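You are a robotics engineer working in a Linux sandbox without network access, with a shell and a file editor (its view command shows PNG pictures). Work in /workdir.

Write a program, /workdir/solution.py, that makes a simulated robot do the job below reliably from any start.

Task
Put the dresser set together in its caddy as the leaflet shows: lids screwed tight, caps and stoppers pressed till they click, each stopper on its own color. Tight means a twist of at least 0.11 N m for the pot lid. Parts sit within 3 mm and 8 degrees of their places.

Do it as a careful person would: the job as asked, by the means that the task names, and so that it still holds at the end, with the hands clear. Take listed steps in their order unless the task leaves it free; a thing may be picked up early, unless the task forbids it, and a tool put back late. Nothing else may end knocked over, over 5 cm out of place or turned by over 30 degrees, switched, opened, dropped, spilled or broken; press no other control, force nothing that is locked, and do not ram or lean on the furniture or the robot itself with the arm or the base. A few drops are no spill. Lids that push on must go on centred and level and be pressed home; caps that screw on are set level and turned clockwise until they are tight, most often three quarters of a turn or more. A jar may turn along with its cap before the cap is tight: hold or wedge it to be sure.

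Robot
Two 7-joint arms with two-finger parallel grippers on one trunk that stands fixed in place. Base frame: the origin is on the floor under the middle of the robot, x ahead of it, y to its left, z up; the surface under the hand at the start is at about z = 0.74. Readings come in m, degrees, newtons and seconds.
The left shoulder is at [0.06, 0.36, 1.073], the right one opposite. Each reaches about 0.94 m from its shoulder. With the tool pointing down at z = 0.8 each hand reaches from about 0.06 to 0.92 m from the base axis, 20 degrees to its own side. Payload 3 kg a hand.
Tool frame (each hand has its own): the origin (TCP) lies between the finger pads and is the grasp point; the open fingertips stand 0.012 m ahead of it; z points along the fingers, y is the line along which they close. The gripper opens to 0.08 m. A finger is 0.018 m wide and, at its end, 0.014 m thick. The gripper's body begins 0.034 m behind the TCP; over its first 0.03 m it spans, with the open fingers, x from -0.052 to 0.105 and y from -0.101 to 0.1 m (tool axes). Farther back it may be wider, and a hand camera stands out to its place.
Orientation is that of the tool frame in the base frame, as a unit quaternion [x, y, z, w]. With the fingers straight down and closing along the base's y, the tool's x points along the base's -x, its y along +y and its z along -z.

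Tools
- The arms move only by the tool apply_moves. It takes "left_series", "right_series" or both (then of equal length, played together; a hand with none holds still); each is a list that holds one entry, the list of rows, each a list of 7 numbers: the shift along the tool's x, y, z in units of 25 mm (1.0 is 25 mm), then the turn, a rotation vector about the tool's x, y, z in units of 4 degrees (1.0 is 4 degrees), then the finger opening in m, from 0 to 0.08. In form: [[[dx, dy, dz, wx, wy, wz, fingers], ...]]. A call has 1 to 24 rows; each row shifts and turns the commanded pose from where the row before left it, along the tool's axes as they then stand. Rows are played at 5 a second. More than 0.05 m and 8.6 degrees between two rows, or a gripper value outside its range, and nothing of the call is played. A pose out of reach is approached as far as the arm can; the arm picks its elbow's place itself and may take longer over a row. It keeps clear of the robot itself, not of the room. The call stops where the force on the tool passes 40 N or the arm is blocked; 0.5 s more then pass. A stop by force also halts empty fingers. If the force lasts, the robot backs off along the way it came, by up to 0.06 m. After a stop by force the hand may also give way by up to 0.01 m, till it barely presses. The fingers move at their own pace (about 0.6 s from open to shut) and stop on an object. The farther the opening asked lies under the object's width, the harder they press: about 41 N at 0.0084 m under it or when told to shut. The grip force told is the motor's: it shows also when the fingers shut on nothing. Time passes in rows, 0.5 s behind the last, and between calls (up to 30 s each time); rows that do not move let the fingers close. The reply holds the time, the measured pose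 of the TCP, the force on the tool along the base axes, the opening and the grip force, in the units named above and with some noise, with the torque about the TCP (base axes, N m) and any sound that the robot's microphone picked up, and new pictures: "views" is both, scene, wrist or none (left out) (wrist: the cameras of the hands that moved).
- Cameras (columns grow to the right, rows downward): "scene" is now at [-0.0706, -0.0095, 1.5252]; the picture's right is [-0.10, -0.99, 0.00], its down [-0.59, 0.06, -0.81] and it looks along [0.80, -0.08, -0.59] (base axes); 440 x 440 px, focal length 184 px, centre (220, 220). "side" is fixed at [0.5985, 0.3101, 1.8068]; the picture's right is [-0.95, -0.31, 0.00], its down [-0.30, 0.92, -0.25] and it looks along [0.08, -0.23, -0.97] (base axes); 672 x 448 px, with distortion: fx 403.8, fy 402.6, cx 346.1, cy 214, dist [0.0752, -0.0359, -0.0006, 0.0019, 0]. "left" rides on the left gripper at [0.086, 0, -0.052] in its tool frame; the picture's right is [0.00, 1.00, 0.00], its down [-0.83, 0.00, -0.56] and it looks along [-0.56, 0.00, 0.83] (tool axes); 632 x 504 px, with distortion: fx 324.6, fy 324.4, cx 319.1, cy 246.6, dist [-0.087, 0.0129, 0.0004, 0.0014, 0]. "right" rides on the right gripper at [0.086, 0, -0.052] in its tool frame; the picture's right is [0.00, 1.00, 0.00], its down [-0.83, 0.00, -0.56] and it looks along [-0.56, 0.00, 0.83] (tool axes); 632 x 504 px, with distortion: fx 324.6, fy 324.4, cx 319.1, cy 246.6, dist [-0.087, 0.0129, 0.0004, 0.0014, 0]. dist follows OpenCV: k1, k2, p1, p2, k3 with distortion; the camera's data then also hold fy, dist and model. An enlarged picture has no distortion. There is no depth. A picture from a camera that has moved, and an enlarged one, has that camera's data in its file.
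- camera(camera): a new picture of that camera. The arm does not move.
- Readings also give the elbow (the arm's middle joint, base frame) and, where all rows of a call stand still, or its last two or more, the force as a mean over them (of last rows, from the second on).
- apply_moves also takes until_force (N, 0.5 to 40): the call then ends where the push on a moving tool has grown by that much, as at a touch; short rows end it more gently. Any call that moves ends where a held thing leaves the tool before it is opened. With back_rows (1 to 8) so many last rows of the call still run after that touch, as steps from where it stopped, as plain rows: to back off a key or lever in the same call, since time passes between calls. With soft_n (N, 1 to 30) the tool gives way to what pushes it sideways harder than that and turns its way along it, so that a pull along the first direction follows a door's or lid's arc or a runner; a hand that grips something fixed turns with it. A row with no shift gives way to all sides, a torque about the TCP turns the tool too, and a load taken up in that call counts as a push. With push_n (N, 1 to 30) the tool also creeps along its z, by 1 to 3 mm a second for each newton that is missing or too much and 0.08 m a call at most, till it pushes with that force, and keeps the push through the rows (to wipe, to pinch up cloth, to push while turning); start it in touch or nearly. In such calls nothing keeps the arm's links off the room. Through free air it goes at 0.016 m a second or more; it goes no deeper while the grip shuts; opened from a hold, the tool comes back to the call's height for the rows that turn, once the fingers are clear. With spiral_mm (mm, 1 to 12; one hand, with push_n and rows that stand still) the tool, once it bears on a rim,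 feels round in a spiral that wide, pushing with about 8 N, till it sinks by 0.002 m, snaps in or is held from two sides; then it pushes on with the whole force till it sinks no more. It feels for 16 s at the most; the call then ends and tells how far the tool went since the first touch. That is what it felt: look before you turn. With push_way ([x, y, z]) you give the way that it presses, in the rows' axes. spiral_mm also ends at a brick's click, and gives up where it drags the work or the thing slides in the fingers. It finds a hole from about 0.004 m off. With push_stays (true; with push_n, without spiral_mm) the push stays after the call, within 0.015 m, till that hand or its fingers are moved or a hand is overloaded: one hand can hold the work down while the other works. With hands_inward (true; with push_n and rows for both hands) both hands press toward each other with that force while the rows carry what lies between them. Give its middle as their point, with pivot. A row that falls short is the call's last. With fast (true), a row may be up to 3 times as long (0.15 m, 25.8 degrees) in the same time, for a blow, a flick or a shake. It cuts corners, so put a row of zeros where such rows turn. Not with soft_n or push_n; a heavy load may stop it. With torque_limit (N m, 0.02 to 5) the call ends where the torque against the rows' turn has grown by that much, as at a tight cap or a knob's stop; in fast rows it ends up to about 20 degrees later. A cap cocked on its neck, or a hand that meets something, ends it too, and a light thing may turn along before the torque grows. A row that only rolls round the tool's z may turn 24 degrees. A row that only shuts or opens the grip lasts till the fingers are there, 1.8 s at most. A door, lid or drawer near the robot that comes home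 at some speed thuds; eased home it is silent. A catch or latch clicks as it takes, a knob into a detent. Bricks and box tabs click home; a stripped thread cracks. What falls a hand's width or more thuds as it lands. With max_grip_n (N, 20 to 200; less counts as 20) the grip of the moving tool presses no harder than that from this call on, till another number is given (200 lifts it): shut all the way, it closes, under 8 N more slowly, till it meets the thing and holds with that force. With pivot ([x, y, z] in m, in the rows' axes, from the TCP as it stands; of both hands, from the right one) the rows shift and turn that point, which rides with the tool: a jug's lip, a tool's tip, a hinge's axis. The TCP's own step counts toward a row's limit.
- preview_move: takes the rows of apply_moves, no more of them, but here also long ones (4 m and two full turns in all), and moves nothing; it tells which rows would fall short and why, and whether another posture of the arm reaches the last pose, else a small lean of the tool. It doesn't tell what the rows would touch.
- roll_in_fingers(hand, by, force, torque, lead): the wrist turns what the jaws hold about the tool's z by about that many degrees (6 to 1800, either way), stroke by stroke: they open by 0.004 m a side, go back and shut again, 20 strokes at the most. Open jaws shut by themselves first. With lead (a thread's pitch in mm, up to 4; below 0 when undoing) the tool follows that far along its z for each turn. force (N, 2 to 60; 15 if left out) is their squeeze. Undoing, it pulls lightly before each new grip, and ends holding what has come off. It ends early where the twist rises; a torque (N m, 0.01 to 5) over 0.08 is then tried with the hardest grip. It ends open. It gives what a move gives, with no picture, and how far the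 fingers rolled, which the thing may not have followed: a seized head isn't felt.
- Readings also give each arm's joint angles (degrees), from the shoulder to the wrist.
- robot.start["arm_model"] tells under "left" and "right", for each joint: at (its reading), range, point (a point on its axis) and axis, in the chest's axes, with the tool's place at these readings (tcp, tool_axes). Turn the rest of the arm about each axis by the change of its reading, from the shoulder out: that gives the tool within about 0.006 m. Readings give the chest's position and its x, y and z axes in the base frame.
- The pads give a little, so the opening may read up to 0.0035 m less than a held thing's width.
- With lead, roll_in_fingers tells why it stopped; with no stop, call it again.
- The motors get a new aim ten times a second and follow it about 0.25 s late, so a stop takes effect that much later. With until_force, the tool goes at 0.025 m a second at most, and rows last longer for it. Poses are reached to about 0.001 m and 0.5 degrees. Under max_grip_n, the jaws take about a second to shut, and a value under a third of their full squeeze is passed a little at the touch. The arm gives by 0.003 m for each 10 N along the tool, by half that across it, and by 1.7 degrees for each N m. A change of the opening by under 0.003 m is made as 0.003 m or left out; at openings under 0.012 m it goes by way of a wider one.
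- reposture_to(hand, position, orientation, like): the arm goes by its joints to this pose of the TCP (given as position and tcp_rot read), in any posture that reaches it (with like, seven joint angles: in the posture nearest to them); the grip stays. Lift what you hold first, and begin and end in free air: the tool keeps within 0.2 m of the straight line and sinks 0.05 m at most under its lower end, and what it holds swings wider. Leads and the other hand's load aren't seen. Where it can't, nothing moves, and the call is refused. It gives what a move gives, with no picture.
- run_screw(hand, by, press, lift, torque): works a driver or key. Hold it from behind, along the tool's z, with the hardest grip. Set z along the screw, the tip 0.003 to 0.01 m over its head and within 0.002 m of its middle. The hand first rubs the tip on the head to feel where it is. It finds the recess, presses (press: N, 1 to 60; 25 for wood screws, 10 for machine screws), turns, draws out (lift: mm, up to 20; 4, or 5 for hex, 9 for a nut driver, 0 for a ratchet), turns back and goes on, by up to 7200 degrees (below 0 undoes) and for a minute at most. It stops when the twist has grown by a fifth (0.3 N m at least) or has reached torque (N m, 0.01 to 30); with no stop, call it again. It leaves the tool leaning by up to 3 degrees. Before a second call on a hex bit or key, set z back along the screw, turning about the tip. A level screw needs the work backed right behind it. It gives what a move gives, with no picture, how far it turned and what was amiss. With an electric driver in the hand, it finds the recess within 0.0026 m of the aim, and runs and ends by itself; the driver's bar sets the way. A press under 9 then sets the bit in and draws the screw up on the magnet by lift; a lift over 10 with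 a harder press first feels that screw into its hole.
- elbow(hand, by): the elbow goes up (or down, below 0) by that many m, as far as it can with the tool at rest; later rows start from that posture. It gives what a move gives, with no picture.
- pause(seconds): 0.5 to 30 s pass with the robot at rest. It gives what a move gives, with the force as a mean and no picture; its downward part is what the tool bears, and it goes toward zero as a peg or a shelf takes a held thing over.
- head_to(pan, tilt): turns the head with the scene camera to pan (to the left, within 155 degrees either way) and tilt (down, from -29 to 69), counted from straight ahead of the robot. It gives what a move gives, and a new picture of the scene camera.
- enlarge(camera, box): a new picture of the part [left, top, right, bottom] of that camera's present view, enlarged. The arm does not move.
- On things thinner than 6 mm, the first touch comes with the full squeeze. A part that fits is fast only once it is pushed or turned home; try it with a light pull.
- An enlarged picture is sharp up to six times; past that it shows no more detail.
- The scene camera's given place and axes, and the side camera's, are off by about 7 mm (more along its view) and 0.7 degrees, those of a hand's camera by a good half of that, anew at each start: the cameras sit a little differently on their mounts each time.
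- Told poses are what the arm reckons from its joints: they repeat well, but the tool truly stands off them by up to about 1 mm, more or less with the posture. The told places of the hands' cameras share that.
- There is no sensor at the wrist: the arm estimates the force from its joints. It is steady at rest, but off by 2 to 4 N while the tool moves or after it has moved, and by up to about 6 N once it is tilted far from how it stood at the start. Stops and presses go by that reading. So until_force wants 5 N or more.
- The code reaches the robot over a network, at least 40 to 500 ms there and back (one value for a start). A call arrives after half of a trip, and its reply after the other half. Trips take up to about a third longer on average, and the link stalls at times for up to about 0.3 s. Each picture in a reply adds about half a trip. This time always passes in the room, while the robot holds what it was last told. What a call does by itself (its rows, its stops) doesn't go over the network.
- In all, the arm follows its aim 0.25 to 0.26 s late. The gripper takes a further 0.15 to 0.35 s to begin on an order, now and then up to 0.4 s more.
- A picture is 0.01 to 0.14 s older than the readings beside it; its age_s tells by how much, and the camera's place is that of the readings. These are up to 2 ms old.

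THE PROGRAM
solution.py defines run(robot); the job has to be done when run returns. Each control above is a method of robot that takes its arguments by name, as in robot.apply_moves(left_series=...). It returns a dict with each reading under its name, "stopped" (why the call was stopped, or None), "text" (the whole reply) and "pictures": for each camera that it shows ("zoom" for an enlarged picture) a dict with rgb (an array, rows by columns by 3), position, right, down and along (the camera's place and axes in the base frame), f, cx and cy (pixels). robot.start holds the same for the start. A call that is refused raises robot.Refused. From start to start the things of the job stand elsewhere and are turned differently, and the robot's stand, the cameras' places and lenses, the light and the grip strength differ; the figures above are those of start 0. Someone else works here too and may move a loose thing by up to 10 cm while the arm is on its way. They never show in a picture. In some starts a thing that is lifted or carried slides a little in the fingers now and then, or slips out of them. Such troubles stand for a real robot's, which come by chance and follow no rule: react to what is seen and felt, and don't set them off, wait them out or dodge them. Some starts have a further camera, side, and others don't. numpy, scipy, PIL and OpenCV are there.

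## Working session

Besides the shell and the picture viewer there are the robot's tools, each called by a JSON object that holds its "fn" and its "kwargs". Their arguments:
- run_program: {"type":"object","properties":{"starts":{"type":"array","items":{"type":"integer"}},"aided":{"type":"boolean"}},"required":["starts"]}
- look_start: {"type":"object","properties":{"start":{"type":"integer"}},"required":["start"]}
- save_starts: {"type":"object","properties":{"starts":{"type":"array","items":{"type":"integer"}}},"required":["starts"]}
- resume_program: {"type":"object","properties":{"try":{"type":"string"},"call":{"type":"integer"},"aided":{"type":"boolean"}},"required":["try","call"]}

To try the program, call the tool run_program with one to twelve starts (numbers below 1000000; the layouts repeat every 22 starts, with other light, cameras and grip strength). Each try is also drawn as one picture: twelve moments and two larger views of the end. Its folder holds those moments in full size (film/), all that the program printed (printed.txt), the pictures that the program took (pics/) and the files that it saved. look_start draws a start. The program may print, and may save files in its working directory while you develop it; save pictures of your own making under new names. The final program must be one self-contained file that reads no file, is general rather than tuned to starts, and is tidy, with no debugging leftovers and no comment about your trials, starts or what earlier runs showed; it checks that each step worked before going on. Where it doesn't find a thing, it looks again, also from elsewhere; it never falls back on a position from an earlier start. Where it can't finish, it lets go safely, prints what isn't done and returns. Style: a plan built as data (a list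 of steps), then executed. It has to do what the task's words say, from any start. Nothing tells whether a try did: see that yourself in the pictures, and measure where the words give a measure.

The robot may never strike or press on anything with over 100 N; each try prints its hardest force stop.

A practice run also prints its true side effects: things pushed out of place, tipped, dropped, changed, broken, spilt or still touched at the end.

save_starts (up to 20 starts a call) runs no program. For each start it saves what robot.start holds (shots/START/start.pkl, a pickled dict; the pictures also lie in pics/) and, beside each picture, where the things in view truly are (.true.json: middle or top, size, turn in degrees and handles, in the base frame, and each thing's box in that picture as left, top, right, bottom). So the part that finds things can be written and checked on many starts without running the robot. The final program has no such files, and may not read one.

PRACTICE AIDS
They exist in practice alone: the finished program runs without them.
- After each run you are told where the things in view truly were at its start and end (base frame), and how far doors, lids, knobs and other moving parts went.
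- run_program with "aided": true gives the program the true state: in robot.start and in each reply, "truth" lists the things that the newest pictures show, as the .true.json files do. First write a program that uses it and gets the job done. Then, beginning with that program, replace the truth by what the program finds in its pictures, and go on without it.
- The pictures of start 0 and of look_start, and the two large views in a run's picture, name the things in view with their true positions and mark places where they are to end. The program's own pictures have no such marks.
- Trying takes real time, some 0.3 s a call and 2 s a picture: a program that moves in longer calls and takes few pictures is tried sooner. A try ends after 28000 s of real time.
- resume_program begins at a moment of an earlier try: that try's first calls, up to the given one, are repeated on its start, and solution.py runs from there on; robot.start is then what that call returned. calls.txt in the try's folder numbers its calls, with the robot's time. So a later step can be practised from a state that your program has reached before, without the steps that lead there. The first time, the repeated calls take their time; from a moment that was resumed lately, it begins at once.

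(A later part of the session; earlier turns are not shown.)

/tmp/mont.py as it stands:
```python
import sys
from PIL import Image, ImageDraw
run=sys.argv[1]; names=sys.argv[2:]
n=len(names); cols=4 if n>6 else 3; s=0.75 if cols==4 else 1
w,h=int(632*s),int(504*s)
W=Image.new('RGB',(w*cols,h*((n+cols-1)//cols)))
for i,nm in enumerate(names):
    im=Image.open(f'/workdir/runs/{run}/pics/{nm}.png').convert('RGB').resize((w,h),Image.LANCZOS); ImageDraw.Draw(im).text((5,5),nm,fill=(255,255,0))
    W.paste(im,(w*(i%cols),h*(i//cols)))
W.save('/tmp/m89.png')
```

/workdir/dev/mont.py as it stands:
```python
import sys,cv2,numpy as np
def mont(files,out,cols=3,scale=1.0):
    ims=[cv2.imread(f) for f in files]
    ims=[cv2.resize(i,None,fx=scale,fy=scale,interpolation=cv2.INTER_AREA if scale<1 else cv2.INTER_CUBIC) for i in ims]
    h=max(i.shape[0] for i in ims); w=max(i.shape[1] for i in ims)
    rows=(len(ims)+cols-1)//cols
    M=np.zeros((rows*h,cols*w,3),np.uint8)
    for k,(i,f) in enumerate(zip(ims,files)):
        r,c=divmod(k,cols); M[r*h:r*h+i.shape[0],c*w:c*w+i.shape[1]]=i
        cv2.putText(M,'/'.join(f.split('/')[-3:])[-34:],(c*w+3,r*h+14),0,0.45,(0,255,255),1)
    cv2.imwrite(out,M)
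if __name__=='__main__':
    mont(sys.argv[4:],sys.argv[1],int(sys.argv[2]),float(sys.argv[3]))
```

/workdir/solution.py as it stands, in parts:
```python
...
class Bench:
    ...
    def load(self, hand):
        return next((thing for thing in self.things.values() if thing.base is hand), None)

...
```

View /tmp/m89.png

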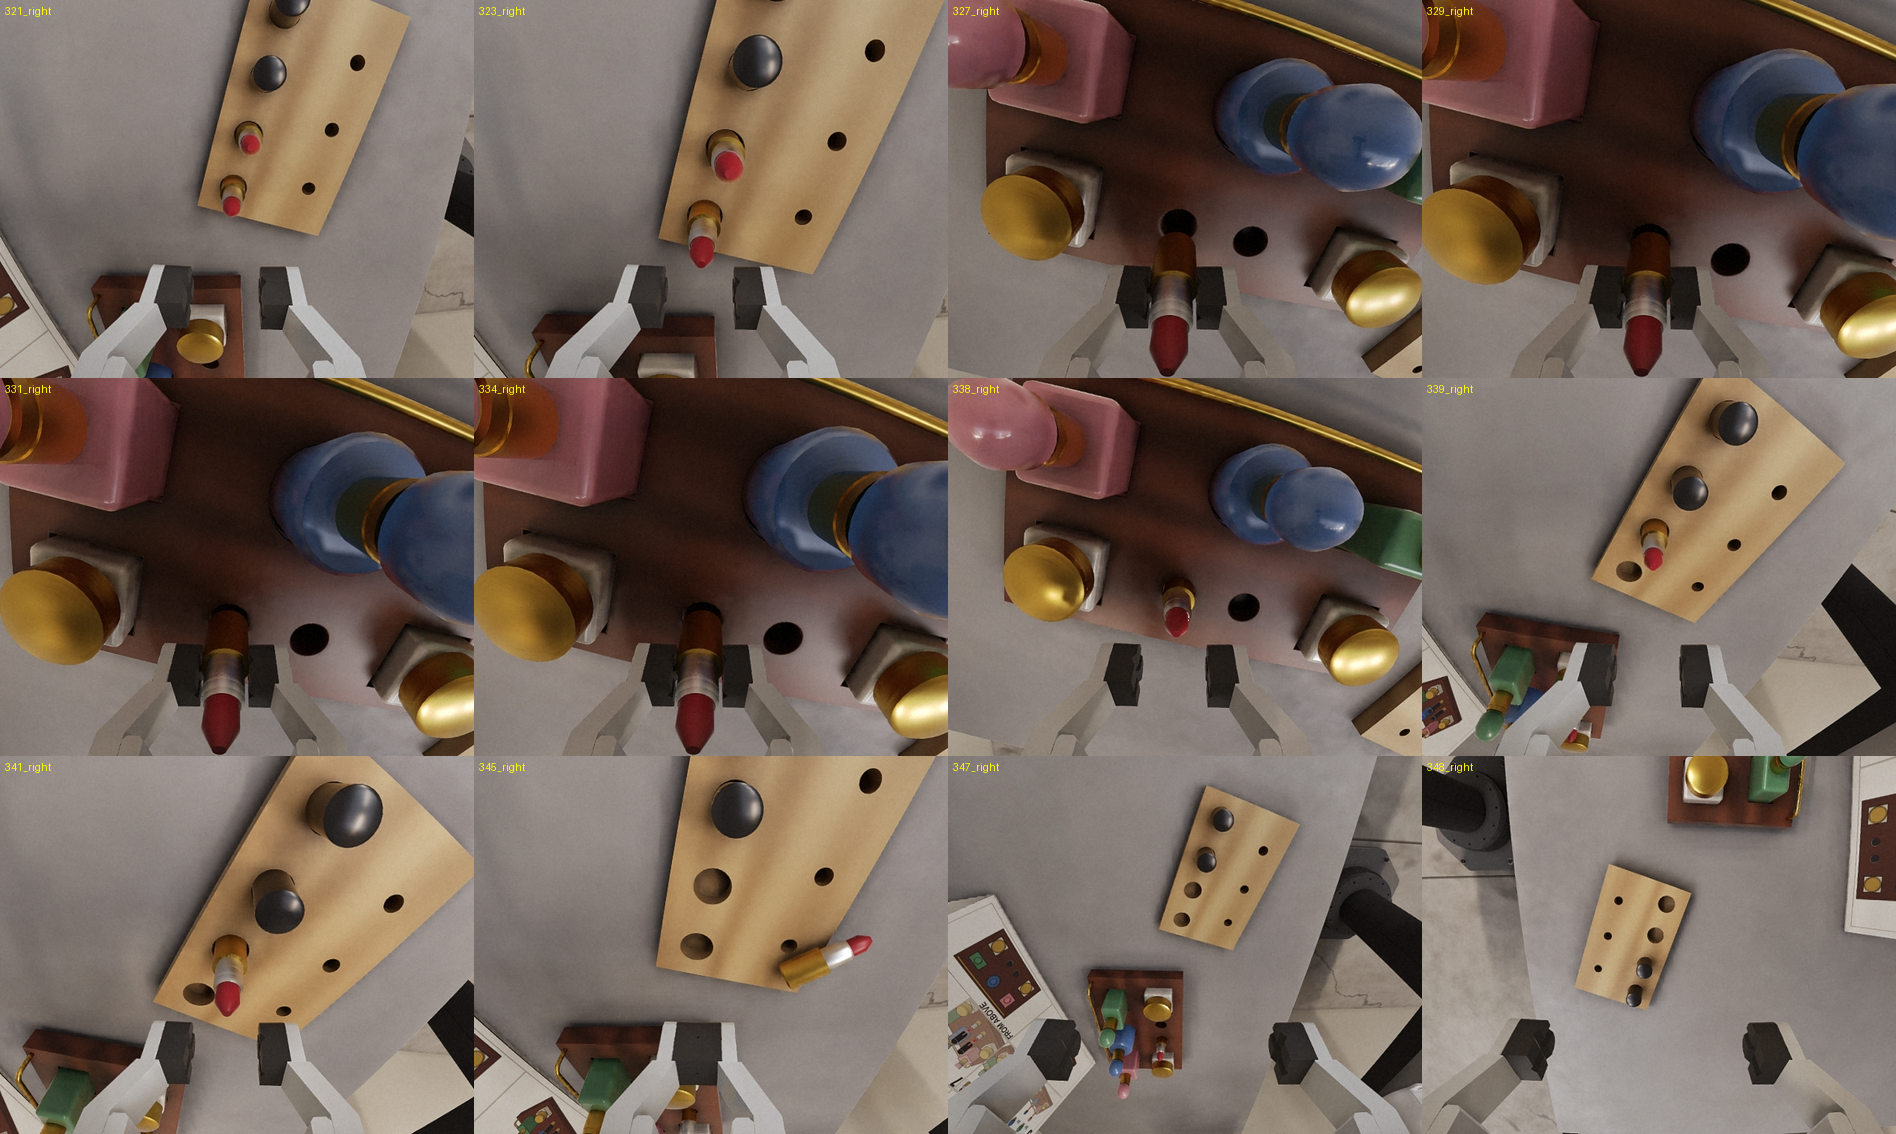

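```bash
cd /workdir; for s in 89 90 91 92 93 94 95 96 97 98 99 100; do echo -n "$s: "; tail -1 runs/039_start$s/calls.txt | tr '\n' ' '; echo -n " pics "; ls runs/039_start$s/pics | grep -c png; cat runs/039_start$s/printed.txt 2>/dev/null | head -2; done; cmp solution.py runs/039_start100/solution.py && echo same
python - <<'E'
import json,glob,os
for s in range(90,101):
    fs=sorted(glob.glob(f'/workdir/runs/039_start{s}/pics/*.json'))
    hi=[]
    for f in fs:
        b=os.path.basename(f)
        if 'scene' in b or 'side' in b: continue
        d=json.load(open(f))
        n=int(b[:3])
        if n>30 and d['position'][2]>1.0: hi.append(b[:-5])
    print(s,hi)
E
```

```text
89: 513 1600.7 s apply_moves  pics 238
Stopped: the right lipstick is nowhere to be seen
Not done: set the right lipstick
90: 318 813.3 s apply_moves  pics 128
91: 337 856.1 s apply_moves  pics 133
92: 330 843.4 s apply_moves  pics 131
93: 317 901.2 s apply_moves  pics 121
94: 321 830.4 s apply_moves  pics 128
95: 312 834.1 s apply_moves  pics 125
96: 325 909.4 s apply_moves  pics 124
97: 336 823.4 s apply_moves  pics 134
98: 368 1077.2 s apply_moves  pics 143
99: 364 989.2 s apply_moves  pics 142
100: 314 797.5 s apply_moves  pics 123
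same
90 []
91 []
92 ['032_right', '033_right', '035_right', '036_right', '039_right', '044_left', '046_left', '047_left', '050_left', '055_right', '058_left']
93 []
94 []
95 ['182_right']
96 []
97 ['129_right', '130_right', '133_right']
98 ['032_right', '035_left', '344_right', '347_right', '349_right', '350_right', '352_right', '353_right', '367_right', '368_right', '370_right', '386_right', '388_right', '390_right']
99 ['096_right', '097_right', '100_right']
100 []
```

```bash
cd /workdir; ls runs/039_start98/pics | grep png | awk -F_ '$1>=325' | tr '\n' ' '; echo; for s in 95 97 99; do echo $s; ls runs/039_start$s/pics | grep png | tr '\n' ' '; echo; done
```

```text
325_left.png 328_left.png 333_left.png 335_right.png 337_right.png 341_right.png 344_right.png 347_right.png 349_right.png 350_right.png 352_right.png 353_right.png 354_right.png 356_right.png 367_right.png 368_right.png 370_right.png 372_right.png 374_right.png 379_right.png 381_right.png 386_right.png 388_right.png 390_right.png 391_right.png 393_right.png 398_right.png 400_right.png 402_right.png 406_right.png 407_right.png 409_right.png 416_right.png 
95
000_left.png 000_right.png 000_scene.png 000_side.png 002_right.png 003_right.png 005_right.png 006_right.png 008_right.png 009_right.png 011_right.png 015_left.png 016_left.png 018_left.png 019_left.png 021_left.png 025_right.png 028_left.png 029_left.png 032_left.png 037_left.png 040_left.png 045_left.png 046_left.png 049_left.png 054_left.png 057_left.png 062_left.png 067_right.png 070_right.png 075_right.png 077_right.png 082_right.png 083_right.png 086_right.png 093_right.png 097_right.png 098_right.png 100_right.png 105_right.png 107_right.png 111_right.png 113_right.png 115_right.png 121_right.png 125_right.png 127_left.png 129_left.png 134_left.png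 136_left.png 142_right.png 145_right.png 149_right.png 151_right.png 153_right.png 158_right.png 160_left.png 162_left.png 166_left.png 169_left.png 173_left.png 174_left.png 176_left.png 179_right.png 182_right.png 183_right.png 185_left.png 187_left.png 192_left.png 194_left.png 196_left.png 200_left.png 202_right.png 205_right.png 209_right.png 211_right.png 215_right.png 216_right.png 218_right.png 223_right.png 224_right.png 226_right.png 230_right.png 232_right.png 236_right.png 237_right.png 240_right.png 246_right.png 247_right.png 249_right.png 253_right.png 256_right.png 258_right.png 262_right.png 264_left.png 266_left.png 272_left.png 275_right.png 277_right.png 281_right.png 283_right.png 287_right.png 288_right.png 291_right.png 295_right.png 297_right.png 301_right.png 302_right.png 304_right.png 308_right.png 311_right.png 313_right.png 315_right.png 319_right.png 321_left.png 323_left.png 329_left.png 332_right.png 334_right.png 338_right.png 340_right.png 344_right.png 345_right.png 347_right.png 353_right.png 
97
000_left.png 000_right.png 000_scene.png 000_side.png 002_right.png 003_right.png 005_right.png 006_right.png 008_right.png 009_right.png 011_right.png 015_left.png 016_left.png 018_left.png 019_left.png 021_left.png 026_right.png 029_left.png 030_left.png 033_left.png 038_left.png 041_left.png 043_left.png 045_left.png 050_left.png 051_left.png 054_left.png 059_left.png 063_left.png 066_left.png 067_left.png 070_right.png 072_right.png 077_right.png 080_right.png 085_right.png 086_right.png 088_right.png 093_right.png 095_right.png 100_right.png 102_left.png 105_left.png 112_left.png 116_left.png 119_right.png 122_right.png 126_right.png 129_right.png 130_right.png 133_right.png 134_right.png 136_right.png 141_right.png 143_right.png 147_right.png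 148_right.png 151_right.png 157_right.png 161_right.png 164_left.png 166_left.png 170_left.png 173_left.png 179_right.png 181_right.png 186_right.png 188_right.png 192_right.png 195_left.png 198_left.png 202_left.png 204_left.png 208_left.png 209_left.png 212_left.png 216_left.png 218_left.png 222_left.png 224_right.png 227_right.png 231_right.png 233_right.png 235_right.png 239_right.png 240_right.png 242_right.png 249_right.png 250_right.png 252_right.png 256_right.png 258_right.png 262_right.png 263_right.png 266_right.png 272_right.png 273_right.png 275_right.png 279_right.png 281_right.png 284_right.png 288_right.png 291_left.png 293_left.png 298_left.png 301_right.png 303_right.png 307_right.png 309_right.png 313_right.png 314_right.png 316_right.png 321_right.png 323_right.png 327_right.png 328_right.png 330_right.png 334_right.png 336_right.png 338_right.png 343_right.png 344_right.png 346_right.png 352_right.png 353_right.png 355_right.png 359_right.png 361_right.png 363_right.png 365_right.png 370_right.png 371_right.png 373_right.png 378_right.png 
99
000_left.png 000_right.png 000_scene.png 000_side.png 002_right.png 003_right.png 005_right.png 006_right.png 008_right.png 010_right.png 011_right.png 016_left.png 018_left.png 019_left.png 021_left.png 022_left.png 027_right.png 030_left.png 031_left.png 034_left.png 039_left.png 042_left.png 047_left.png 048_left.png 051_left.png 056_left.png 059_left.png 067_right.png 069_right.png 074_right.png 077_right.png 079_right.png 084_right.png 085_right.png 088_right.png 092_right.png 096_right.png 097_right.png 100_right.png 103_right.png 105_right.png 111_right.png 113_right.png 116_right.png 118_right.png 125_left.png 127_left.png 133_left.png 136_left.png 138_left.png 140_left.png 144_left.png 145_left.png 148_left.png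 154_left.png 158_left.png 160_right.png 162_right.png 167_right.png 169_right.png 173_right.png 174_right.png 176_right.png 183_right.png 187_right.png 190_left.png 192_left.png 196_left.png 199_left.png 205_right.png 207_right.png 212_right.png 214_right.png 218_right.png 220_left.png 222_left.png 227_left.png 229_left.png 231_left.png 235_left.png 236_left.png 238_left.png 243_left.png 245_left.png 249_left.png 252_right.png 254_right.png 258_right.png 261_right.png 263_right.png 267_right.png 268_right.png 270_right.png 277_right.png 278_right.png 281_right.png 285_right.png 287_right.png 291_right.png 292_right.png 294_right.png 301_right.png 302_right.png 304_right.png 308_right.png 310_right.png 312_right.png 316_right.png 320_left.png 322_left.png 326_left.png 328_right.png 330_right.png 334_right.png 336_right.png 339_right.png 341_right.png 345_right.png 346_right.png 348_right.png 352_right.png 354_right.png 356_right.png 360_right.png 361_right.png 364_right.png 368_right.png 370_right.png 372_right.png 376_right.png 377_right.png 379_right.png 385_right.png 386_right.png 389_right.png 393_right.png 395_right.png 397_right.png 401_right.png 402_right.png 404_right.png 411_right.png 
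```

```bash
cd /workdir; python /tmp/mont.py 039_start98 335_right 337_right 341_right 344_right 352_right 356_right 367_right 372_right 379_right 381_right 386_right 393_right; cp /tmp/m89.png /tmp/m98.png
python - <<'E'
from PIL import Image, ImageDraw
sets=[('95',['174_left','176_left','179_right','182_right']),('97',['119_right','122_right','126_right','129_right']),('99',['085_right','088_right','092_right','096_right'])]
w,h=474,378
W=Image.new('RGB',(w*4,h*3))
for r,(s,ns) in enumerate(sets):
    for c,n in enumerate(ns):
        im=Image.open(f'/workdir/runs/039_start{s}/pics/{n}.png').convert('RGB').resize((w,h),Image.LANCZOS); ImageDraw.Draw(im).text((5,5),s+' '+n,fill=(255,255,0)); W.paste(im,(w*c,h*r))
W.save('/tmp/m9x.png')
E
```

```text
(no output)
```

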